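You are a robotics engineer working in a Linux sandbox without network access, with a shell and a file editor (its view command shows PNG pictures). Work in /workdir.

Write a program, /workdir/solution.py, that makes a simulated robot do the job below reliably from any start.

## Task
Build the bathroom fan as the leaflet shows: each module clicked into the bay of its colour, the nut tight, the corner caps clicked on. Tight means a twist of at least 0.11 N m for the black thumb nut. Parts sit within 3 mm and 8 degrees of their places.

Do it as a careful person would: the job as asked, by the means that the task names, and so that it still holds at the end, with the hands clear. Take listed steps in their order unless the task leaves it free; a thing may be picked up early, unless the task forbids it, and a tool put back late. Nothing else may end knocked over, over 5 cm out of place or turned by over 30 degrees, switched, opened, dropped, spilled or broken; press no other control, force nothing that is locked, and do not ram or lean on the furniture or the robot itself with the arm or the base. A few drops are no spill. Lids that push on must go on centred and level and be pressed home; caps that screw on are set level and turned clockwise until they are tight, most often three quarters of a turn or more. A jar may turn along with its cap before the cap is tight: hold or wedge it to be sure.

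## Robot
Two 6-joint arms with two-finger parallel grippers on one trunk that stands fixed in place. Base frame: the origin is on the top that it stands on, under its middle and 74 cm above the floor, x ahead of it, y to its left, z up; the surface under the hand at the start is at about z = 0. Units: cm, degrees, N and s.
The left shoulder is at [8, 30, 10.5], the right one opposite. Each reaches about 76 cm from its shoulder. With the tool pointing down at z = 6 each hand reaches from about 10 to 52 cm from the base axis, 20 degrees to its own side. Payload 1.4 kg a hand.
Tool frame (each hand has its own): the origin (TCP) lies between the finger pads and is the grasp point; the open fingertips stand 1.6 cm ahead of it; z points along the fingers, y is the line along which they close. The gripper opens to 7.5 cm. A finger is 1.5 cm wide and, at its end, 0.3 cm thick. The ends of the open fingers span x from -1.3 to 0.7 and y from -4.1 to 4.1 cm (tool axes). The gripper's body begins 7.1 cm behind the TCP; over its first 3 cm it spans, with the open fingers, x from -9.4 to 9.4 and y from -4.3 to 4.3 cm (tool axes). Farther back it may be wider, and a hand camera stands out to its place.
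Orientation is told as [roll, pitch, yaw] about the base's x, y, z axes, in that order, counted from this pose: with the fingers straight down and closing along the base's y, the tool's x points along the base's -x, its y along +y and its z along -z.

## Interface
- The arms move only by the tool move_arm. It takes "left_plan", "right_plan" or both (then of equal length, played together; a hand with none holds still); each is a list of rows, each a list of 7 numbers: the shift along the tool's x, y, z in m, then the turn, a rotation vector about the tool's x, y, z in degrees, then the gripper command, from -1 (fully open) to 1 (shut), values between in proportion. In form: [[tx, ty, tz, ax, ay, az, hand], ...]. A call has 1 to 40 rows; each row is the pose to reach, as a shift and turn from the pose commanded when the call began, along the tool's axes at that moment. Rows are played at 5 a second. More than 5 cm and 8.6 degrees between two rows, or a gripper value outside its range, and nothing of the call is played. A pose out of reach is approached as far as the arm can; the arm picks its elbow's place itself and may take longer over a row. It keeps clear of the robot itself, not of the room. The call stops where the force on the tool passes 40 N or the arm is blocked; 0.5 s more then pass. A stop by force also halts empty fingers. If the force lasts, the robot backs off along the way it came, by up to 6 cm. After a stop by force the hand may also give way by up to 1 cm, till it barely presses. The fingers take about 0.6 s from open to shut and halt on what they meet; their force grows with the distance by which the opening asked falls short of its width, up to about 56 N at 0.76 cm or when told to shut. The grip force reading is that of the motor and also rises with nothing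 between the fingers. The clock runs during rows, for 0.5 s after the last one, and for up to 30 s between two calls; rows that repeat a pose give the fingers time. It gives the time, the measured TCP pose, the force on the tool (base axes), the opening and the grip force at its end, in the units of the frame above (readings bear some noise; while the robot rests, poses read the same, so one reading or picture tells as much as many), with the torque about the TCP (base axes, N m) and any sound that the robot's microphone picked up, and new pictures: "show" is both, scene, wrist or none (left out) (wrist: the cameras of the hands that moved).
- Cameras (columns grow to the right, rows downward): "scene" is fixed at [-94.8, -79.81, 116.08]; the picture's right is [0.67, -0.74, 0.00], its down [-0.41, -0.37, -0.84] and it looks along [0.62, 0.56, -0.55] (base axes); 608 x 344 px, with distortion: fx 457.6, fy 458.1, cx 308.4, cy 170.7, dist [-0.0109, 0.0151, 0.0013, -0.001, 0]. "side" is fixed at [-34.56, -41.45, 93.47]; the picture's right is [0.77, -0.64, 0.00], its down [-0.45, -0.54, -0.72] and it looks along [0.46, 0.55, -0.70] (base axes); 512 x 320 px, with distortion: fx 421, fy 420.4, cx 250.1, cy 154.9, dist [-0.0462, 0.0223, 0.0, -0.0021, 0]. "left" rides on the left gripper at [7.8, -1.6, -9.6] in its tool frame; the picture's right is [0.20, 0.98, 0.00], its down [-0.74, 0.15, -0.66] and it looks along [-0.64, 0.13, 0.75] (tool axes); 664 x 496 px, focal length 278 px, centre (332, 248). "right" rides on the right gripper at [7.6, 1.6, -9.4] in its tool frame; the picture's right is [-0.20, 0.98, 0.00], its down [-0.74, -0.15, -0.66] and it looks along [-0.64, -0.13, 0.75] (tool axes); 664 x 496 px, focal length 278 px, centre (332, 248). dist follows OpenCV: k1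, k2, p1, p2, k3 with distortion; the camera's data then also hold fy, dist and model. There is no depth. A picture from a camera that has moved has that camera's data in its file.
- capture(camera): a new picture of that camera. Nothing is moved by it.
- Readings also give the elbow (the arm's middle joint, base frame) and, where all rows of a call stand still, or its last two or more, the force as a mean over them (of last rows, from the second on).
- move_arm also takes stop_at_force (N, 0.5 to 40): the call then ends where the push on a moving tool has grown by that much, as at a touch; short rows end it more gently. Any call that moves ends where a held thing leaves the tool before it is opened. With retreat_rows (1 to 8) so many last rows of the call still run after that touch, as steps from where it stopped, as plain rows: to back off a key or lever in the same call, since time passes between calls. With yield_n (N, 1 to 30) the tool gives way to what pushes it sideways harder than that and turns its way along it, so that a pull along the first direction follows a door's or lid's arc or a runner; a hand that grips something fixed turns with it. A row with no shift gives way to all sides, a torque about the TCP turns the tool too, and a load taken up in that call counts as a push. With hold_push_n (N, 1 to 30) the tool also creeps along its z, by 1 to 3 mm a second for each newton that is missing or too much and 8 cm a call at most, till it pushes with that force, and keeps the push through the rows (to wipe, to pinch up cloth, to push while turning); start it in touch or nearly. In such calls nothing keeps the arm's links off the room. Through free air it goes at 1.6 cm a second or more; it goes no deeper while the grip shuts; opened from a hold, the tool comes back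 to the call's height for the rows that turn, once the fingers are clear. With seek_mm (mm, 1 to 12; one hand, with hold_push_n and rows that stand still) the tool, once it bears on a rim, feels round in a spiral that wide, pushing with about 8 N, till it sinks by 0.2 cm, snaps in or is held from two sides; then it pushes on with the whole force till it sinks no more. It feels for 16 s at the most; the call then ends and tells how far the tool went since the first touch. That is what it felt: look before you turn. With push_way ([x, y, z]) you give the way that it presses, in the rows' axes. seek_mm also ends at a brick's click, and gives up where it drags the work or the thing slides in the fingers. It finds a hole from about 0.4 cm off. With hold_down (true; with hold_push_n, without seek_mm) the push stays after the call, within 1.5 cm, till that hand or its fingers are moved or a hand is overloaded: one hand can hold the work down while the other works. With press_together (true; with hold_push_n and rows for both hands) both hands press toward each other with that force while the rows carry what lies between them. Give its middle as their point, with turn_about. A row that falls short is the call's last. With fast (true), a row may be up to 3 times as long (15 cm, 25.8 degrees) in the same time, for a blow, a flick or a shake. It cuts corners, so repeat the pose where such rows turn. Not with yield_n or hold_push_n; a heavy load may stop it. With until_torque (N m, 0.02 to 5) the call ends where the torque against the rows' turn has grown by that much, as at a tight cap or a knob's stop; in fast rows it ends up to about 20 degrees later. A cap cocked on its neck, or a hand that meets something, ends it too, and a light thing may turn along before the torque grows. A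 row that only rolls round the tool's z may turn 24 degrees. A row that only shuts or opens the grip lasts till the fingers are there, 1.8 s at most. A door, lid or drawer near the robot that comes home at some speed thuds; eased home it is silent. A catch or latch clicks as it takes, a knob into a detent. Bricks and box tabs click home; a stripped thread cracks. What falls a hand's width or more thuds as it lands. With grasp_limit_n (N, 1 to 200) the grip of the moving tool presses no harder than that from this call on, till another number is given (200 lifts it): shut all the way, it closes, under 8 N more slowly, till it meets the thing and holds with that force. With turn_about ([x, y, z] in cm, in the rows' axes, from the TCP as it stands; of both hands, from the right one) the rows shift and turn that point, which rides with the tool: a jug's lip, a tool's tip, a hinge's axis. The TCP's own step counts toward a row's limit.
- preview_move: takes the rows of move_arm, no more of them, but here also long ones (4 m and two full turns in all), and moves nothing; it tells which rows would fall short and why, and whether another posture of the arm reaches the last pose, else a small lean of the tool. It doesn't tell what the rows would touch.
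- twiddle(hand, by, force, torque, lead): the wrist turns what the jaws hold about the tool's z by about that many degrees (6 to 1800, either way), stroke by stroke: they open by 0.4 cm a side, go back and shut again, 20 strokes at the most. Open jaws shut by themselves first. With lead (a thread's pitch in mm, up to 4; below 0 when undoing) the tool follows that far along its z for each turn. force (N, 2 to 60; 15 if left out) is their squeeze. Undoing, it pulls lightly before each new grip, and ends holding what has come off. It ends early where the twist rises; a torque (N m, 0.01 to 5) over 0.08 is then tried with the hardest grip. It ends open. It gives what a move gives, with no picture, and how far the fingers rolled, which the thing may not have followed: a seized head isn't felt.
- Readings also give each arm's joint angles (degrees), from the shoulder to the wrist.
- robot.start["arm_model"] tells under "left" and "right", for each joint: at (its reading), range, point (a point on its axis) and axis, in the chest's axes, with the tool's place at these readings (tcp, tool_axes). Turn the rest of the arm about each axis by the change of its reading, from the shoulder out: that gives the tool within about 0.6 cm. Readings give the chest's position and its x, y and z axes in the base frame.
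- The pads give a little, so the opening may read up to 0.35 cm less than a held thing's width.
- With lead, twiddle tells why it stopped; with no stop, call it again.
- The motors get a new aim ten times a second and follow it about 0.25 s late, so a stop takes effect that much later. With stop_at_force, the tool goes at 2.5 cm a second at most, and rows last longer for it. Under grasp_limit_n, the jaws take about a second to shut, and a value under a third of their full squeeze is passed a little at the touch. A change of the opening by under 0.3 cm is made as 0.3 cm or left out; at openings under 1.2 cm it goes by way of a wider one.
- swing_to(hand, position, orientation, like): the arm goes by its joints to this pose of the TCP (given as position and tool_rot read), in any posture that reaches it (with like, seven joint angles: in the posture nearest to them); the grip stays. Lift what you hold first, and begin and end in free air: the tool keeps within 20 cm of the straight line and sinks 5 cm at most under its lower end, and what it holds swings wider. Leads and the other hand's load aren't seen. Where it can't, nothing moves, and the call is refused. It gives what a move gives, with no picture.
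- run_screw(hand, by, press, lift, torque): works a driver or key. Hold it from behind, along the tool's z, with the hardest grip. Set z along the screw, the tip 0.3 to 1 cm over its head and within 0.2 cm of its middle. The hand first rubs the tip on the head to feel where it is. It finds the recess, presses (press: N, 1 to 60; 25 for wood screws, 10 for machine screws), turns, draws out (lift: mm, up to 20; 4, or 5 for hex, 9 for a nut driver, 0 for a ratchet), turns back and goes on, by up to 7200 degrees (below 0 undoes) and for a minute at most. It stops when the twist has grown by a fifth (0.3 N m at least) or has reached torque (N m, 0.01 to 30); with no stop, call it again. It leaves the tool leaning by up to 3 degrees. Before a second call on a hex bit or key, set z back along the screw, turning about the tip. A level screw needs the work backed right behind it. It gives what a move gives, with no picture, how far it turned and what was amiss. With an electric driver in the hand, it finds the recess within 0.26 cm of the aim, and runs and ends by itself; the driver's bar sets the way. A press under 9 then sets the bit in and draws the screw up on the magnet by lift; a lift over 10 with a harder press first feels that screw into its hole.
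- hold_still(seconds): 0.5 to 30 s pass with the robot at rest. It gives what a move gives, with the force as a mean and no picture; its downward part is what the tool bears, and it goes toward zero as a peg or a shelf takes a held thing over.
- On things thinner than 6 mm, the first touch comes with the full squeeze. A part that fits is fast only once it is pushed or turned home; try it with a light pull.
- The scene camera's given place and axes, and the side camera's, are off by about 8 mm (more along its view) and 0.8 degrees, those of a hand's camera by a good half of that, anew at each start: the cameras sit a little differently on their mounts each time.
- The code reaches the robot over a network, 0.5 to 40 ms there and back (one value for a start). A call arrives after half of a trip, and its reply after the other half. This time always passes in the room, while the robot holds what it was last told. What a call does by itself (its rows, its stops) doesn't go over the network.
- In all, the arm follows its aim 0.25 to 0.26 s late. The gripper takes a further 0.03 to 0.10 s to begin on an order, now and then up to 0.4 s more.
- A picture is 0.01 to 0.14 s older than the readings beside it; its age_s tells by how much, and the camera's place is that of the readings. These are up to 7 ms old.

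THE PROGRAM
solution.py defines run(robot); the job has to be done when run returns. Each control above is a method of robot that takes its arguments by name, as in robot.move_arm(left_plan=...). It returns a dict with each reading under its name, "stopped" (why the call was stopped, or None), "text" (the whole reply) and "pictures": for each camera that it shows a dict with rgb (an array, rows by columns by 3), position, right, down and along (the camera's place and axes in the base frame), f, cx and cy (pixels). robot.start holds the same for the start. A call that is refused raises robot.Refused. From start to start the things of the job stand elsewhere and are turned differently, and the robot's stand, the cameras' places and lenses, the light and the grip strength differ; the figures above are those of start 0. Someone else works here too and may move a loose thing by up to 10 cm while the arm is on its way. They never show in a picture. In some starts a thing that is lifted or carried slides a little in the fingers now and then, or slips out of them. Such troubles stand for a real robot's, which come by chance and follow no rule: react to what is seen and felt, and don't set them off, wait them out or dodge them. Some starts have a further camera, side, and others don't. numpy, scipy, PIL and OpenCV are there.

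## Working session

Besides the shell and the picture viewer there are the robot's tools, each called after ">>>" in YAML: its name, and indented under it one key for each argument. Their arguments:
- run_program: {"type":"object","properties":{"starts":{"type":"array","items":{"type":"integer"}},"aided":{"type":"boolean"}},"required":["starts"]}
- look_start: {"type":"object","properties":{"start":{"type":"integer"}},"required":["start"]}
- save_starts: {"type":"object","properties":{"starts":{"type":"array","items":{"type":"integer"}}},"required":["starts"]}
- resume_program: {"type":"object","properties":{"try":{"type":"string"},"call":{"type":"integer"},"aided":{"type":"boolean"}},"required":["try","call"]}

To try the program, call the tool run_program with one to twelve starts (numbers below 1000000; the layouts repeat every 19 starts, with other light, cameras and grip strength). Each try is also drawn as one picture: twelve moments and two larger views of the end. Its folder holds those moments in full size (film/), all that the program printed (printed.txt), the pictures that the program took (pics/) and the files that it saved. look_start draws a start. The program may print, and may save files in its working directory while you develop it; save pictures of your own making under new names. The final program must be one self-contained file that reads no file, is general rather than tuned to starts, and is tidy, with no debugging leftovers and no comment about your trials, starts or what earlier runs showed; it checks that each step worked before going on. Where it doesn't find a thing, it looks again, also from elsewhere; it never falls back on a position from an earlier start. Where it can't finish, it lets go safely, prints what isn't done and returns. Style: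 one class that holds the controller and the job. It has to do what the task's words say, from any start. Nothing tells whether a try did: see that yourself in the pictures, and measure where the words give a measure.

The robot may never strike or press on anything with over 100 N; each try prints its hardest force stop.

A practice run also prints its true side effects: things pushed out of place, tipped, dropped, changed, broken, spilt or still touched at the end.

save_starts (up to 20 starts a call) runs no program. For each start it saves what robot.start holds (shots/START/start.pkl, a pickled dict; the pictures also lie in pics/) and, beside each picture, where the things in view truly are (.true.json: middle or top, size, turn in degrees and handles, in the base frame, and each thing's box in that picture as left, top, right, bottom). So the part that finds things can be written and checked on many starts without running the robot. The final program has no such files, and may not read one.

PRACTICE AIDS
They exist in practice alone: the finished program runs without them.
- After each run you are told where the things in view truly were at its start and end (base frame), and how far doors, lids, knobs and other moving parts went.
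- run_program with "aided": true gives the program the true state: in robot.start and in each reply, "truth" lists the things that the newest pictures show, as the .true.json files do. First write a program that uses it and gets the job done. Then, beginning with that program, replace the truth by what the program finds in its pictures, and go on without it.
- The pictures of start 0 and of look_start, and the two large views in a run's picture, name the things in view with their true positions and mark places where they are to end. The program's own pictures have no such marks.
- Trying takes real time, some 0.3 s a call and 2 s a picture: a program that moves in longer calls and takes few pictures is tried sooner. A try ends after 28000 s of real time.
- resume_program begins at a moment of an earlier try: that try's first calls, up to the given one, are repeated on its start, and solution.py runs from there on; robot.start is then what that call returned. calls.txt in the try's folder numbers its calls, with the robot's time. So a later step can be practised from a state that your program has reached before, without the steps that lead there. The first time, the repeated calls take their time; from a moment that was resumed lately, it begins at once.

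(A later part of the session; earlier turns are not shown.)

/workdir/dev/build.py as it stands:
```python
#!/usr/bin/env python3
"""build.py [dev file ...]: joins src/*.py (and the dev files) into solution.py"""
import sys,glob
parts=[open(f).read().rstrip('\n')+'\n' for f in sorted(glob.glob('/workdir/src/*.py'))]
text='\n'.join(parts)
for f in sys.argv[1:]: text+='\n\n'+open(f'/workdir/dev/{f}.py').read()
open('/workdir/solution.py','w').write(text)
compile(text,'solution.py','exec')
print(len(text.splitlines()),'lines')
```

```bash
cd /workdir; ls; wc -l src/* dev/*.py | tail -50; cat dev/go.sh; cat src/a_head.py src/a_init.py
```

```text
dev
layouts.txt
pics
runs
shots
solution.py
src
start0
viz
    26 dev/ex4.py
    28 dev/ex5.py
     8 dev/ex6.py
    18 dev/ex7.py
    10 dev/ex8.py
    15 dev/ex9.py
    35 dev/feas.py
    24 dev/feas2.py
     9 dev/feas2_lib.py
    27 dev/feas3.py
    39 dev/feas4.py
    16 dev/feas5.py
    20 dev/feas6.py
    21 dev/fit_cal.py
    21 dev/fit_fing.py
    64 dev/fit_fing2.py
    72 dev/fit_housing.py
    19 dev/fit_parts.py
    20 dev/fit_parts2.py
    67 dev/fitchk.py
    37 dev/fitchk2.py
    36 dev/geo.py
     6 dev/job.py
    80 dev/kin.py
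    14 dev/lay.py
    10 dev/load.py
    12 dev/main.py
    42 dev/mk14.py
    58 dev/mk15.py
    39 dev/mk17.py
    18 dev/mont.py
    56 dev/prep.py
    46 dev/res.py
    13 dev/resume.py
    60 dev/shapefit.py
    48 dev/spy.py
    17 dev/sum.py
    10 dev/t1.py
    23 dev/v1.py
    14 dev/v10.py
    11 dev/v11.py
     6 dev/v2.py
    26 dev/v3.py
    21 dev/v4.py
    25 dev/v5.py
    13 dev/v6.py
    34 dev/v7.py
    27 dev/v8.py
     6 dev/v9.py
  3698 total
#!/bin/bash
cd /workdir; python3 dev/build.py spy aid main "$@"
"""Builds the bathroom fan: motor, impeller, nut, four modules, grille, four caps.

Lengths are in cm, angles in degrees and forces in N. A pose is a 4 x 4 matrix. A twist is a shift and
a rotation vector along the world's axes. A part's origin is the middle of its underside. A posture is
the six joint angles as the motors read them, signed alike for both arms.
"""
import itertools
import re
from types import SimpleNamespace as Record

import cv2
import numpy as np
from scipy.linalg import block_diag
from scipy.spatial import ConvexHull
from scipy.spatial.transform import Rotation

# The robot.
UPPER_ARM, FOREARM, WRIST, TOOL = 26.4, (-6.0, 24.5), 7.4, (4.4, 0.0, 16.63)
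STIFFNESS = np.array([80.0, 80.0, 80.0, 10.0, 10.0, 10.0])      # N m per radian
FRICTION = 1.5                                                  # what the stiff joints lose of a push
FULL_OPENING = 7.5
FINGERS_DOWN = np.diag([-1.0, 1.0, -1.0, 1.0])
FINGER_FRONT = np.array([[0.65, 0.25, 1.55], [0.68, 0.72, -1.13], [0.68, 2.25, -4.8]])
FINGER_BACK = np.array([[-0.62, 0.0, 1.5], [-2.2, 0.0, -0.5], [-2.95, 0.0, -2.5], [-3.95, 0.0, -5.0]])
# Balls (x, y, z, radius) that cover a finger, counted from its pad, and the rest of the hand.
FINGER_BALLS = np.array(
    [[0.45, 0.12, 1.35, 0.22], [-0.45, 0.12, 1.3, 0.22], [0.35, 0.2, 0.5, 0.35], [-1.15, 0.2, 0.4, 0.35],
     [0.25, 0.3, -0.5, 0.45], [-1.9, 0.25, -0.55, 0.45], [0.1, 0.5, -1.9, 0.6], [-2.8, 0.3, -1.35, 0.5],
     [-3.6, 0.35, -2.15, 0.6], [-0.2, 0.8, -3.5, 0.95], [-4.85, 0.5, -3.3, 0.75], [-6.3, 0.7, -4.45, 0.9],
     [-0.3, 1.3, -5.4, 1.25], [-3.0, 1.2, -5.4, 1.25], [-5.6, 1.2, -5.6, 1.25], [-8.5, 1.3, -5.7, 1.25]])
HAND_BALLS = np.array(
    [[x, y, -7.8, 1.5] for x in (-1.0, -4.4, -7.8) for y in (-3.3, 0.0, 3.3)]
    + [[-4.4, 0.0, -11.2, 3.2], [-4.4, 0.0, -14.5, 3.2], [3.0, 0.0, -11.0, 1.6]])
CAMERA_SIZE = 2.3
# Balls on the links: (number of the joint that carries it, x, y, z, radius).
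LINK_BALLS = np.array(
    [[1, 0, 0, 8, 3.4], [1, 0, 0, 14, 3.4], [1, 0, 0, 20, 3.6], [2, 0, 0, 0, 4.6], [2, -5.5, 0, 6, 3.8],
     [2, -6, 0, 12, 3.2], [2, -6, 0, 18, 3.2], [2, -6, 0, 24.5, 3.9], [3, 3.5, 0, -3, 3.0],
     [3, 5.5, 0, -7.4, 3.2], [3, 0, 0, -7.4, 3.2]])
# The mast as blocks (x, y, heading, half x, half y, radius, top).
MAST = [(0, 0, 0, 0, 0, 4.5, 5.0), (-0.5, 0, 0, 0, 0, 2.4, 12.0), (-3.0, 0, 0, 0, 0, 2.6, 22.0), (-7.5, 0, 0, 0, 0, 4.0, 70.0)]
# Balls that the robot keeps its hands out of: at the mast's foot, along an arm's base, and on its first links.
FOOT_BALLS = np.array([[-1.0, 0, 2.0, 4.9], [0.5, 0, 3.2, 4.9], [0, 0, 8.5, 3.3]])
BASE_BALLS = np.array([[0.55, y, -6.3, 3.92] for y in np.linspace(-7.6, 7.6, 11)])
ROOT_BALLS = np.array([[0, 1.6, 0, 0.1, 5.2], [1, 0.6, 0, 27, 6.3]] + [[1, 1 - z / 10, 0, z, 4.15] for z in range(3, 23, 3)])
# What is unknown about an arm: base shift and tilt, joint offsets, sag, camera shift and turn.
ARM_DOUBT = np.array([2.0, 2.0, 1.0, 0.4, 0.4] + [1.0, 1.5, 1.5, 3.0, 2.5, 2.0] + [0.5] * 3
                     + [0.35] * 3 + [0.35] * 3)
HOME_DOUBT = 0.3                                                # how well the TCP is read at the start
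JOINT_PLAY = np.array([0.17, 0.1, 0.12, 0.18, 0.22, 0.22])

# The map of the table: its corner, its cells along x and y, and their size; the chart has cells of 1 cm.
MAP_CORNER, MAP_SHAPE, CELL = np.array([-36.0, -96.0]), (448, 768), 0.25
CHART = MAP_CORNER + np.moveaxis(np.indices(np.array(MAP_SHAPE) // 4), 0, -1)
LEVELS, TALLEST = (0.0, 3.0, 9.0, 18.0), 28.0
# From the logarithms of red, green and blue to brightness, greenness and warmth.
TINTS = np.array([[1 / 3, 1 / 3, 1 / 3], [-0.5, 1, -0.5], [0.5, 0, -0.5]])

# The fan. "half" and "radius" give a part's outline, "nip" the height of the fingertips on it.
PLATE, WELL, BAY_WALL, PIN_TOP, CUP_RIM, PIN = 7.4, 4.6, 7.9, 10.8, 3.6, 6.59
CORNERS = np.array([[-1, -1], [1, -1], [1, 1], [-1, 1]])
BAYS = {"blue": (6.12, 0.0), "black": (-6.12, 0.0), "orange": (0.0, -6.12), "green": (0.0, 6.12)}
MODULE = dict(radius=0.0, top=1.7, nip=0.75, folds=2, entry=7.9, seat=7.4, swivel=3.0, clicks=True)
ROUND = dict(half=(0, 0), folds=12, swivel=0.0, clicks=False)
KINDS = {
    "motor": Record(**dict(ROUND, radius=2.06, top=3.6, nip=2.5, entry=3.5, seat=1.8, folds=2, swivel=5.0)),
    "impeller": Record(**dict(ROUND, radius=1.61, top=2.4, nip=1.5, entry=9.0, seat=5.5)),
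    "nut": Record(**dict(ROUND, radius=1.1, top=1.4, nip=0.4, entry=9.0, seat=8.5)),
    "blue": Record(half=(0.9, 1.2), **MODULE),
    "black": Record(half=(0.9, 1.45), **MODULE),
    "orange": Record(half=(1.6, 0.9), **MODULE),
    "green": Record(half=(2.1, 0.9), **MODULE),
    "grille": Record(**dict(ROUND, radius=1.95, top=3.8, nip=2.65, entry=9.0, seat=7.6, folds=4, swivel=1.5)),
    "cap": Record(**dict(ROUND, radius=0.8, top=1.4, nip=0.4, entry=10.8, seat=9.8, clicks=True)),
}
NUT_HOME, NUT_PITCH, NUT_TORQUE = 7.9, 0.1, 0.18
GRILLE_FACE, SHAFT_TOP, COPPER_BAND = 2.3, 7.2, (1.11, 2.465)
LUG = Record(middle=2.21, half=np.array([0.2, 0.2]), top=1.5)
BAY_COLOURS = {"blue": (0.12, 0.3, 0.6), "black": (0.08, 0.08, 0.08), "orange": (1.0, 0.5, 0.1), "green": (0.15, 0.48, 0.15)}
STEPS = ([(kind, (0, 0)) for kind in ("motor", "impeller", "nut")] + list(BAYS.items()) + [("grille", (0, 0))]
         + [("cap", place) for place in PIN * CORNERS])
# Upright blocks (x, y, half x, half y, radius, top) that make up a thing.
BLOCKS = {name: [(0, 0, *kind.half, kind.radius, kind.top)] for name, kind in KINDS.items()}
BLOCKS["motor"] += [(0, 0, 0, 0, 0.35, SHAFT_TOP)]
BLOCKS["impeller"] += [(0, 0, 0, 0, 4.3, 1.4)]
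BLOCKS["grille"] += [(0, 0, 8, 8, 0, GRILLE_FACE)]
BLOCKS["housing"] = ([(0, 0, 9, 9, 0, PLATE), (0, 0, 12, 1.5, 0, 0.6)]
                     + [(*xy, 0, 0, 0.8, 9.3) for xy in PIN * CORNERS]
                     + [(*xy, 0, 0, 0.4, PIN_TOP) for xy in PIN * CORNERS])


def shift(x=0.0, y=0.0, z=0.0):
    """The pose, or array of poses, that shifts by so much."""
    way = np.stack(np.broadcast_arrays(x, y, z), -1)
    pose = np.tile(np.eye(4), way.shape[:-1] + (1, 1))
    pose[..., :3, 3] = way
    return pose


def turn(axis, degrees):
    """The pose, or array of poses, that turns about the axis "x", "y" or "z"."""
    angle = np.radians(degrees)
    i, j = {"x": (1, 2), "y": (2, 0), "z": (0, 1)}[axis]
    pose = np.tile(np.eye(4), np.shape(angle) + (1, 1))
    pose[..., i, i] = pose[..., j, j] = np.cos(angle)
    pose[..., j, i], pose[..., i, j] = np.sin(angle), -np.sin(angle)
    return pose


def carried(pose, points):
    """The points as a pose, or each of an array of poses, carries them."""
    return points @ np.swapaxes(pose[..., :3, :3], -1, -2) + pose[..., None, :3, 3]


def twisted(pose, twist):
    """The pose shifted, and turned about its own origin."""
    result = pose.copy()
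    result[:3, :3] = Rotation.from_rotvec(twist[3:], degrees=True).as_matrix() @ pose[:3, :3]
    result[:3, 3] += twist[:3]
    return result


def twist_between(start, end):
    spin = Rotation.from_matrix(end[:3, :3] @ start[:3, :3].T).as_rotvec(degrees=True)
    return np.r_[end[:3, 3] - start[:3, 3], spin]


def hinge_twists(axes, pivots, point):
    """As columns, the twists at a point for one degree about each of these axes."""
    return np.vstack([np.radians(np.cross(axes, point - pivots)).T, np.transpose(axes)])


def heading(pose):
    return np.degrees(np.arctan2(pose[1, 0], pose[0, 0]))


def slant(pose):
    return np.degrees(np.arccos(np.clip(pose[2, 2], -1, 1)))


def upright(pose):
    return shift(*pose[:3, 3]) @ turn("z", heading(pose))


def grid(*axes):
    """All combinations of the values, as one flat array for each axis."""
    return [values.ravel() for values in np.meshgrid(*axes, indexing="ij")]


def span(reach, step):
    """Evenly spaced values from -reach to reach, zero among them."""
    count = int(np.ceil(reach / step))
    return np.linspace(-reach, reach, 2 * count + 1)


def line(start, end, count, sign=0, trim=0.15):
    """Edge samples (point, tangent, sign); the sign is 1 where it is brighter to the edge's right."""
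    start, way = np.array(start, float), np.subtract(end, start)
    points = start + way * np.linspace(trim, 1 - trim, count)[:, None]
    return np.hstack([points, np.tile(np.r_[way / np.linalg.norm(way), sign], (count, 1))])


def arc(centre, radius, count, sign=0, middle=0.0, reach=np.pi):
    """Edge samples on a level circle, anticlockwise, within so many radians of a direction."""
    angle = middle + reach * ((2 * np.arange(count) + 1) / count - 1)
    outward = np.stack([np.cos(angle), np.sin(angle), np.zeros(count)], 1)
    return np.hstack([centre + radius * outward, np.cross([0, 0, 1], outward), np.full((count, 1), sign)])


def sides(centre, half, z):
    """The four sides of a level rectangle, anticlockwise, as (start, end, outward normal)."""
    for a, b in zip(CORNERS, np.roll(CORNERS, -1, 0)):
        yield np.r_[centre + a * half, z], np.r_[centre + b * half, z], np.r_[(a + b) / 2, 0]


def block_corners(block, bottom=0.0):
    x, y, half_x, half_y, radius, top = block
    outline = arc([x, y, 0], radius, 16)[:, :2] if radius else [x, y] + CORNERS * [half_x, half_y]
    return np.array([[*point, z] for point in outline for z in (bottom, top)])


def disc(radius):
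    """A round kernel of that radius in cells."""
    return np.uint8(np.hypot(*np.meshgrid(*[span(np.ceil(radius), 1)] * 2)) <= radius)


def hull_planes(points):
    return np.unique(ConvexHull(points).equations.round(5), axis=0)


class FanBuilder:
    """The controller of both arms and the job."""

    class Stuck(Exception):
        """The job can't go on."""

    class Setback(Exception):
        """A step has failed and may be tried again."""

    def __init__(self, robot):
        self.robot = robot
        self.estimate = np.zeros(3 + 2 * len(ARM_DOUBT))
        self.covariance = np.diag(np.r_[[1e3] * 3, ARM_DOUBT ** 2, ARM_DOUBT ** 2])
        self.sightings, self.surveys, self.leads, self.clicked = [], [], [], False
        self.housing = Record(kind="housing", pose=None, fitted=False, seat=np.eye(4))
        self.parts = [Record(kind=kind, pose=None, fitted=False, moved=False, seat=shift(*place, KINDS[kind].seat))
                      for kind, place in STEPS]
        self.arms = [self.describe_arm(name, number) for number, name in enumerate(("left", "right"))]
        self.table = np.zeros(CHART.shape[:2], bool)
        self.curiosity = np.max([np.linalg.norm(CHART - arm.base[:2, 3], axis=2) < 62 for arm in self.arms], 0) * 1.0
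        self.margins, self.worker = None, self.arms[0]
```

```bash
cd /workdir; cat src/f_job.py
```

```text
    # ------------------------------------------------------------------ choosing grasps

    @staticmethod
    def grasps(kind):
        """The tool's poses in a part's own frame from which it can be gripped, their tilts and its widths."""
        shape = KINDS[kind]
        yaw, tilt = grid(np.arange(0, 360, 15 if shape.radius else 90), np.arange(-30, 41, 5))
        height = shape.nip + 0.55 * np.cos(np.radians(tilt)) + 0.65 * np.abs(np.sin(np.radians(tilt)))
        poses = shift(z=height) @ turn("z", yaw) @ turn("y", -tilt) @ FINGERS_DOWN @ shift(z=-1.0)
        return poses, tilt, 2 * shape.radius + 2 * np.abs(poses[:, :2, 1]) @ shape.half

    @staticmethod
    def pinches(kind):
        """Like grasps, but by the part's upper edge and with the hand leaning any way: for cramped places."""
        shape = KINDS[kind]
        yaw, tilt, lean = grid(np.arange(0, 360, 10 if shape.radius else 90), np.arange(-40, 51, 5), span(25, 5))
        length, half_width = (shape.half @ np.abs(turn("z", yaw)[:, :2, :2])).T.round(2)
        rise = (half_width + shape.radius) * np.abs(np.sin(np.radians(lean)))
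        spots = shift(-np.maximum(length - 0.55, 0) * np.clip(tilt / 20, -1, 1), 0, shape.top - 0.35 - rise)
        poses = turn("z", yaw) @ spots @ turn("x", lean) @ turn("y", -tilt) @ FINGERS_DOWN @ shift(z=-1.3)
        usable = shape.top - 2.4 * rise - 0.65 * np.abs(np.sin(np.radians(tilt))) > 0.3
        return poses[usable], (15 + np.abs(tilt) / 2 + np.abs(lean))[usable], 2 * (half_width + shape.radius)[usable]

    def awkwardness(self, arm, poses, width, heights, part):
        """What it costs to work at these poses and so far above them; infinite where it can't be done."""
        postures = self.posture_for(arm, poses)
        leeway = np.min([self.leeway(arm, self.posture_for(arm, shift(z=z) @ poses)) for z in (0, *heights)], 0)
        cost = np.full(len(poses), np.inf)
        for opening in np.unique(width):
            ok = (leeway > 2.5) & (width == opening)
            if ok.any():
                room = self.clearance(arm, postures[ok], opening, [part])
                own = np.minimum(room.own, self.elbow_room(arm, self.posture_for(arm, shift(z=max(heights)) @ poses[ok]), opening))
                cost[ok] = (np.maximum(9 - leeway[ok], 0) * 0.6 + np.abs(postures[ok, 5]) / 90
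                            + np.maximum(0.5 - room.fingers, 0) * 12 + np.maximum(1.5 - room.body, 0) * 5
                            + np.maximum(1.3 - own, 0) * 10 + np.clip(2 - room.wary, 0, 12) * 0.7
                            + np.where(np.min([room.fingers, room.body, own], 0) < -0.2, np.inf, 0))
        return cost

    def carries(self, arm, part, goal, folds):
        """The ways in which an arm can take a part from where it is to a goal, the best first."""
        shape = KINDS[part.kind]
        poses, tilts, widths = self.grasps(part.kind)
        picking = self.awkwardness(arm, part.pose @ poses, widths + 1.4, [1.5], part) + np.abs(tilts) / 6
        picking += 0.5 * (widths - widths.min())
        usable = np.flatnonzero(np.isfinite(picking))
        ways = []
        for seat in goal @ turn("z", np.arange(folds) * 360 / folds) if len(usable) else []:
            rise = (shape.entry - shape.seat) * (goal[2, 3] > 0.5) + 0.6
            costs = picking[usable] + self.awkwardness(arm, seat @ poses[usable], widths[usable] + 0.8, [rise], part)
            ways += [Record(arm=arm, grasp=poses[k], width=widths[k], goal=seat, cost=cost)
                     for k, cost in zip(usable, costs) if np.isfinite(cost)]
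        return sorted(ways, key=lambda way: way.cost)

    def above(self, arm, pose, height):
        """The pose raised by so much, and tilted forward if the arm can't get there otherwise."""
        raised = shift(z=height) @ pose
        sideways = turn("z", self.bearing(arm, pose[:3, 3]))[:3, 1]
        for tilt in range(0, 60, 2):
            result = twisted(raised, np.r_[0, 0, 0, -tilt * sideways])
            if self.leeway(arm, self.posture_for(arm, result)) > 2.5:
                return result
        raise self.Setback("a pose is out of reach")

    # ------------------------------------------------------------------ picking up

    def sight_load(self, view, doubt):
        """Fits the held part's shape; "doubt" tells along and about the tool's axes how far it may have moved."""
        axes = np.kron(np.eye(2), view.tool[:3, :3]) * doubt
        return self.match(view, view.load.part, view.tool @ view.load.pose, axes @ axes.T) or Record(quality=0, count=0)

    def read_lettering(self, view):
        """Edge samples on the held part's lettering, which tell it from any background."""
        shape, pose = KINDS[view.load.part.kind], view.tool @ view.load.pose
        points = np.stack(grid(*[span(max(half - 0.2, 0), 0.06) for half in shape.half], [shape.top]), 1)
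        points = points[self.unhidden(view.camera[:3, 3], carried(pose, points), self.screens(view, view.load.part), 0.2)]
        if len(points) < 2:
            return view.load.lettering
        shade = self.sample(view.image, self.pixels(view, carried(pose, points + 0.04 * np.r_[np.eye(2, 3), -np.eye(2, 3)][:, None]))).sum(2)
        angle = np.arctan2(shade[0] - shade[2], shade[3] - shade[1])
        edges = np.c_[points, np.cos(angle), np.sin(angle), 0 * angle, 1 + 0 * angle]
        offsets, contrast = self.edge_offsets(view, *self.projected(view, edges, pose), edges[:, 6], 1.5)
        edges = edges[(np.abs(offsets) < 0.3) & (contrast > max(0.5 * contrast.max(), 25))]
        return edges[::1 + len(edges) // 50]

    def follow_part(self, arm, reply, part, slack):
        """Measures the part anew in a reply's picture."""
        fit = self.sight_part(self.view_of(arm, reply), part, slack)
        if fit is None:
            self.lose(part, part.pose)
            raise self.Setback(f"the {part.kind} part isn't where it was")
        self.place_part(part, fit)

    def pick(self, part, way):
        """Picks a part up in that way; gives False if the arm can't get there."""
        arm = way.arm
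        hover = self.above(arm, part.pose @ way.grasp, self.headroom(part))
        reply = self.travel(arm, self.posture_for(arm, hover), then=[self.posture_for(arm, part.pose @ way.grasp)], look=True)
        if reply is None:
            return False
        self.follow_part(arm, reply, part, 0.4 + self.vagueness(arm))
        self.set_opening(arm, way.width + 1.6)
        self.glide(arm, shift(z=1.2) @ part.pose @ way.grasp)
        for _ in range(3):
            self.follow_part(arm, self.glide(arm, part.pose @ way.grasp, rocks=8, look=True), part, 0.3)
            miss = np.linalg.solve(part.pose @ way.grasp, self.tool(arm))[:3, 3]
            if (np.abs(miss) < [0.15, 0.25, 0.15]).all():
                break
        held = np.linalg.solve(self.tool(arm), part.pose)
        held[:3, 3] -= [0, (held @ [0, 0, KINDS[part.kind].nip + 0.5, 1])[1], 0]
        self.grip(arm, Record(part=part, pose=held, width=way.width - 0.1, lettering=np.zeros((0, 7))))
        view = self.watch_load(arm, self.glide(arm, self.above(arm, self.tool(arm), 3.0), look=True),
                               [0.06, 0.08, 0.06, 0.7, 0.7, 2.5])
        arm.load.lettering = self.read_lettering(view)
        return True

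    def grip(self, arm, load):
        """Shuts the fingers on a part, and opens them again if they meet anything else."""
        self.set_opening(arm, 0)
        if abs(arm.width - load.width) > 0.3:
            self.set_opening(arm, load.width + 1.4)
            raise self.Setback(f"the fingers didn't get hold of the {load.part.kind} part")
        arm.load, load.part.pose = load, None

    def watch_load(self, arm, reply, doubt=(0.03, 0.01, 0.03, 0.1, 0.3, 0.4)):
        """Makes sure that the part is in the fingers, follows it if it has slid there, and gives the view."""
        load, view = arm.load, self.view_of(arm, reply)
        if abs(arm.width - load.width) > 0.35:
            raise self.Setback(f"the {load.part.kind} part isn't held as it should be")
        pitch = 3.0 if load.part.kind in ("motor", "grille") or len(load.lettering) else 0.8
        spin = 6.0 if KINDS[load.part.kind].radius else 1.0
        near, far = self.sight_load(view, doubt), self.sight_load(view, [0.25, 0.06, 0.3, 0.8, pitch, spin])
        fit = far if far.quality > 0.7 and far.count > near.count + 4 else near
        if fit.quality > 0.55:
            load.pose = np.linalg.solve(view.tool, fit.pose)
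        return view

    def carry(self, arm, goal, height):
        """Brings the held part to so far above a pose."""
        hover = self.above(arm, goal @ np.linalg.inv(arm.load.pose), height)
        reply = self.travel(arm, self.posture_for(arm, hover), look=True)
        if reply is None:
            raise self.Setback("no clear way leads on")
        self.watch_load(arm, reply)

    def let_go(self, arm):
        """Opens the fingers round the held part while they still bear on it lightly."""
        load = arm.load
        self.push(arm, self.tool(arm), 2, rocks=0)
        load.part.pose, arm.load = self.tool(arm) @ load.pose, None
        self.set_opening(arm, load.width + 1.0)

    def release(self, arm):
        """Lets go of the held part where it is, and lifts the hand off it."""
        part = arm.load.part
        self.let_go(arm)
        self.glide(arm, self.above(arm, self.tool(arm), self.headroom(part)))

    def set_down(self, arm, spot):
        self.carry(arm, spot, 2.5)
        self.glide(arm, shift(z=0.4) @ spot @ np.linalg.inv(arm.load.pose))
        self.bear(arm, spot, -0.1, 4)
        self.release(arm)

    def free_spots(self, part, arms):
        """Places on the table with room for a part, those that these arms reach best first."""
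        points = np.dstack([CHART, 0 * self.table])[::3, ::3].reshape(-1, 3)
        size = np.hypot(*np.vstack([block_corners(block) for block in BLOCKS[part.kind]])[:, :2].T).max()
        room = np.minimum(self.on_chart(self.margins[0], points), self.block_distance(self.obstacles([part]), points)) - size
        cost = np.maximum(6 - room, 0) * 2 + sum(np.abs(np.linalg.norm(points - arm.base[:3, 3], axis=1) - 29) ** 2 / 20 for arm in arms)
        return [shift(*points[k]) for k in np.argsort(cost) if room[k] > 1.5]

    def fetch(self, part):
        """Picks a part up so that it can be put in, and gives the way; None if it was first moved to a better place."""
        seat = self.housing.pose @ part.seat
        fitters = [arm for arm in self.arms_near(seat[:3, 3]) if np.linalg.norm((seat - arm.base)[:2, 3]) < 54]
        self.engage(fitters[0])
        ways = sorted((way for arm in fitters for way in self.carries(arm, part, seat, KINDS[part.kind].folds)[:6]),
                      key=lambda way: way.cost + 3 * (way.arm is not self.worker))
        if not ways or ways[0].cost > 9 and not part.moved:
            if self.relay(part, fitters, ways[0].cost - 3 if ways else np.inf):
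                return None
        for way in ways:
            self.learn_arm(way.arm)
            self.engage(way.arm)
            if self.pick(part, way):
                return way
        if not self.relay(part, fitters, np.inf):
            raise self.Stuck(f"no arm can get the {part.kind} part to its place")
        return None

    def relay(self, part, fitters, dearest):
        """Moves a part to a spot from which it can be put in at less than that cost; tells whether it did."""
        for arm in self.arms_near(part.pose[:3, 3]):
            self.engage(arm)
            for spot in self.free_spots(part, [arm, fitters[0]])[:24:4]:
                for way in self.carries(arm, part, spot, 8)[:3]:
                    if way.cost < dearest + 3 and self.pick(part, way):
                        self.set_down(arm, way.goal)
                        part.moved = True
                        return True
        return False

    @staticmethod
    def headroom(part):
        """How far the fingers have to rise from a part to be clear of it."""
        return max(4.0, max(block[-1] for block in BLOCKS[part.kind]) - KINDS[part.kind].nip + 0.6)

    # ------------------------------------------------------------------ putting in

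    def push(self, arm, pose, force, rocks=6, circle=0.0, swivel=0.0, stride=0.35, look=False):
        """Bears straight down with about that force on what stops the tool at that pose.

        Meanwhile the tool rocks for so many rows, goes round in widening circles and swivels.
        """
        posture = self.posture_for(arm, pose)
        if self.leeway(arm, posture) < -3:
            raise self.Setback("a pose is out of reach")
        point = (pose @ arm.load.pose)[:3, 3] if arm.load else pose[:3, 3] + 1.5 * pose[:3, 2]
        jacobian = self.jacobian(arm, posture, point)
        forces = force + min(force, FRICTION) * (STIFFNESS > 20)
        goal = posture + arm.trim - np.degrees(np.degrees(jacobian[2]) / 100 * forces / STIFFNESS)
        quiver, inverse = 0.6 * self.quiver(arm, posture, point), np.linalg.pinv(jacobian, rcond=1e-4)
        rows = [row + quiver * (-1) ** k * bool(rocks) for k, row in enumerate(self.in_rows(arm, [arm.command, goal], stride))]
        for k in range(rocks):
            radius, angle = circle * min(1, 0.3 + 1.2 * k / rocks), 2 * np.pi * k / 11
            twist = [radius * np.cos(angle), radius * np.sin(angle), 0, 0, 0, swivel * np.sin(k)]
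            rows.append(goal + (quiver * (-1) ** k + inverse @ twist) * min(1, (rocks - k) / 6))
        return self.play(arm, self.within_limits(arm, np.array(rows + [goal])), look)

    def bear(self, arm, goal, height, force, **motion):
        """Pushes the held part down on what stops it so high over its goal, and tells how high it is then."""
        if self.push(arm, goal @ shift(z=height) @ np.linalg.inv(arm.load.pose), force, **motion)["halted"]:
            raise self.Setback("the hand was stopped")
        return np.linalg.solve(goal, self.tool(arm) @ arm.load.pose)[2, 3]

    def aim(self, view, seat):
        """A seat's pose as this view shows it, judged by the housing or by the grille on it."""
        mark = next((part for part in self.parts if part.kind == "grille" and part.fitted), self.housing)
        doubt = self.doubt_about(view, self.housing, mark.pose) + np.diag([0.1, 0.1, 0.03, 0.2, 0.2, 0.6]) ** 2
        fit = self.match(view, mark, mark.pose, doubt)
        return (fit.pose if fit and fit.quality > 0.5 else mark.pose) @ np.linalg.solve(mark.seat, seat)

    def line_up(self, arm, seat, height):
        """Holds the part so high over its seat, and gives the seat's pose as it is seen from there."""
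        target = self.housing.pose @ seat
        for attempt in range(5):
            lift = height + (1.0 if attempt == 0 else 0)
            reply = self.glide(arm, target @ shift(z=lift) @ np.linalg.inv(arm.load.pose), rocks=10, look=True)
            target = self.aim(self.watch_load(arm, reply), seat)
            miss = np.linalg.solve(target, self.tool(arm) @ arm.load.pose)
            if attempt and np.hypot(*miss[:2, 3]) < 0.09:
                break
        return target

    def feel_rim(self, arm, target, rim):
        """Touches the rim beside an opening, and so learns what a picture can't tell: how far off the part hangs."""
        load, beside = arm.load, target @ shift(0.5, 0.5)
        self.glide(arm, beside @ shift(z=rim + 0.5) @ np.linalg.inv(load.pose), rocks=6)
        error = rim - 0.05 - self.bear(arm, beside, rim - 0.35, 2)
        ray = load.pose[:3, 3] - arm.mount[:3, 3]
        load.pose = shift(*ray * np.clip(error, -0.5, 0.5) / (ray @ load.pose[:3, 2])) @ load.pose
        self.glide(arm, shift(z=0.8) @ self.tool(arm))

    def work_in(self, arm, target, swivel):
        """Lowers the held part on its opening and stirs it till it sinks in; tells how high it is left."""
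        shape = KINDS[arm.load.part.kind]
        rim = shape.entry - shape.seat
        sunk = rim - min(0.55, 0.6 * rim)
        height = self.bear(arm, target, rim - 0.35, 2)
        for circle in (0.25, 0.5):
            if height > sunk:
                height = self.bear(arm, target, rim - 0.2, 3.5, rocks=34, circle=circle, swivel=swivel * (0.5 + 2 * circle))
        last = rim - 0.3
        while last > height > 0.1:
            last, height = height - 0.1, self.bear(arm, target, max(height - 0.7, 0), 3.5, rocks=8, swivel=swivel / 3)
        return height

    def press_home(self, arm, target):
        """Presses ever harder on the held part till it clicks; if it doesn't, lets it settle and takes it anew."""
        load = arm.load
        for last_try in (False, True):
            for force in (9, 14, 19, 24):
                if not self.clicked:
                    self.bear(arm, target, 0, force, rocks=8)
            if self.clicked or last_try:
                return
            self.let_go(arm)
            self.glide(arm, target @ shift(z=0.15) @ np.linalg.inv(load.pose), rocks=8)
            self.grip(arm, load)

    def press_top(self, arm, part, target, grasp):
        """Presses on the middle of a part with the lowest edge of the shut fingers till it clicks."""
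        self.set_opening(arm, 0)
        tip = np.array([np.clip(-8 * grasp[2, 0], -0.5, 0.5), 0, 1.55])
        on_top = grasp.copy()
        on_top[:3, 3] = (target @ [0, 0, KINDS[part.kind].top + 0.1, 1])[:3] - grasp[:3, :3] @ tip
        self.glide(arm, shift(z=1.5) @ on_top)
        self.glide(arm, shift(z=0.4) @ on_top, rocks=10)
        for force in (4, 12, 19, 26, 33):
            if not self.clicked:
                self.push(arm, on_top, force)
        self.glide(arm, self.above(arm, on_top, 3.0))

    def put_in(self, arm, part):
        """Takes the held part to its seat, works it in, presses it home and lets go of it."""
        shape, self.clicked = KINDS[part.kind], False
        rim = shape.entry - shape.seat
        self.carry(arm, self.housing.pose @ part.seat, rim + 3)
        if rim < 0.8:
            self.feel_rim(arm, self.housing.pose @ part.seat, rim)
        for attempt in range(3):
            target = self.line_up(arm, part.seat, rim + 0.35)
            if self.work_in(arm, target, shape.swivel * (1 + attempt / 2)) < 0.6 * rim or self.clicked:
                grasp = self.tool(arm)
                if shape.clicks:
                    self.press_home(arm, target)
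                    break
                if self.bear(arm, target, 0, 8) < min(0.4, 0.4 * rim):
                    break
        else:
            raise self.Setback(f"the {part.kind} part doesn't go in")
        self.release(arm)
        part.fitted, part.pose = True, self.housing.pose @ part.seat
        for _ in range(2):
            if shape.clicks and not self.clicked:
                self.press_top(arm, part, target, grasp)
        if shape.clicks and not self.clicked:
            raise self.Stuck(f"the {part.kind} part doesn't click")

    # ------------------------------------------------------------------ the nut

    def stroke(self, arm, nut):
        """The longest run of the tool's poses, clockwise, in which the arm can grip the nut and turn it."""
        poses, tilts, widths = self.grasps("nut")
        costs = self.awkwardness(arm, nut.pose @ shift(z=-0.3) @ poses, widths + 1.0, [0.6], nut)
        runs = []
        for tilt in np.unique(tilts):
            ring, fine = np.tile(poses[tilts == tilt], (2, 1, 1))[::-1], np.tile(costs[tilts == tilt] < 5, 2)[::-1]
            for first in range(len(ring) // 2):
                count = int(np.cumprod(fine[first:first + 14]).sum())
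                runs.append((count - abs(tilt) / 4, ring[first:first + count]))
        return max(runs, key=lambda run: run[0] * (len(run[1]) > 2))[1]

    def tighten(self, arm, nut):
        """Turns the nut down stroke by stroke, till the twist has grown by enough."""
        stroke, twists, turned = self.stroke(arm, nut), [], 0
        if len(stroke) < 3:
            raise self.Stuck("the hand has no room to turn the nut")
        width, needed = 2 * KINDS["nut"].radius, (KINDS["nut"].seat - NUT_HOME) / NUT_PITCH * 360
        if not self.travel(arm, self.posture_for(arm, self.above(arm, nut.pose @ stroke[0], 2.5))):
            raise self.Setback("no clear way leads to the nut")
        while turned < 1.6 * needed:
            reply = self.glide(arm, nut.pose @ stroke[0], rocks=8, look=True)
            place = self.aim(self.view_of(arm, reply), nut.seat)
            self.glide(arm, place @ stroke[0], rocks=6)
            self.set_opening(arm, 0)
            if abs(arm.width - width + 0.1) > 0.35:
                raise self.Stuck("the nut is no longer on the shaft")
            for angle in np.arange(10, 15 * len(stroke) - 14, 10):
                turned += 10
                nut.seat[2, 3] = max(nut.seat[2, 3] - NUT_PITCH / 36, NUT_HOME)
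                reply = self.push(arm, place @ turn("z", -angle) @ stroke[0], 3, rocks=0, stride=2.0)
                twists.append(reply[arm.name + "_ft_torque"][2])
                self.note("twist", turned, twists[-1])
                tight = len(twists) > 10 and np.mean(twists[-2:]) > np.median(twists) + NUT_TORQUE
                if tight:
                    break
            self.push(arm, self.tool(arm), 0, rocks=0)
            self.set_opening(arm, width + 1.0)
            nut.pose = self.housing.pose @ nut.seat
            if tight:
                self.glide(arm, self.above(arm, self.tool(arm), 4.0))
                return
            back = [place @ turn("z", -step) @ stroke[0] for step in np.arange(angle, 0, -10)]
            self.play(arm, self.in_rows(arm, [arm.command, *self.posture_for(arm, np.array(back))]))
        raise self.Stuck("the nut doesn't get tight")

    # ------------------------------------------------------------------ the job

    def recover(self):
        """Brings the working hand, empty and open, up into free air."""
        arm = self.worker
        load = arm.load
        if load and abs(arm.width - load.width) > 0.6 and arm.width < load.width:
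            self.lose(load.part, self.tool(arm))
            arm.load = load = None
        self.glide(arm, self.above(arm, self.tool(arm), 4.0))
        if load:
            for spot in self.free_spots(load.part, [arm])[:40:2]:
                spots = spot @ turn("z", np.arange(0, 360, 30))
                costs = self.awkwardness(arm, spots @ np.linalg.inv(load.pose), np.full(len(spots), load.width + 1), [2.0], load.part)
                if np.isfinite(costs.min()):
                    self.set_down(arm, spots[np.argmin(costs)])
                    break

    def fit(self, part):
        """Finds a part, fetches it and puts it in, beginning anew after a setback."""
        for _ in range(8):
            try:
                if self.worker.load:
                    self.recover()
                if not self.locate([part], 40):
                    raise self.Stuck(f"the {part.kind} part wasn't found")
                way = self.fetch(part)
                if way:
                    part.seat = upright(np.linalg.solve(self.housing.pose, way.goal))
                    self.put_in(way.arm, part)
                    if part.kind == "nut":
                        self.tighten(way.arm, part)
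                    return
            except self.Setback as setback:
                print("Setback:", setback)
                if not self.worker.load:
                    self.recover()
        raise self.Stuck(f"the {part.kind} part couldn't be put in")

    def get_bearings(self):
        """Charts the table, finds the housing and the parts, and learns the arms' errors."""
        pictures = self.robot.start["pictures"]
        views = [self.fixed_view(pictures[name]) for name in ("scene", "side") if name in pictures]
        for view in views + [self.view_of(arm, self.robot.start) for arm in self.arms]:
            self.chart(view)
        for arm in self.arms:
            self.realign(arm, self.robot.start)
            self.tuck(arm)
        for name in ("scene", "side"):
            if name in pictures:
                views.append(self.fixed_view(self.robot.capture(camera=name)["pictures"][name]))
                self.chart(views[-1])
        self.find_housing(views)
        self.learn_arm(self.worker)
        self.locate(self.parts, 40)

    def build(self):
        self.get_bearings()
        for part in self.parts:
            self.fit(part)
        self.tuck(self.worker)
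```

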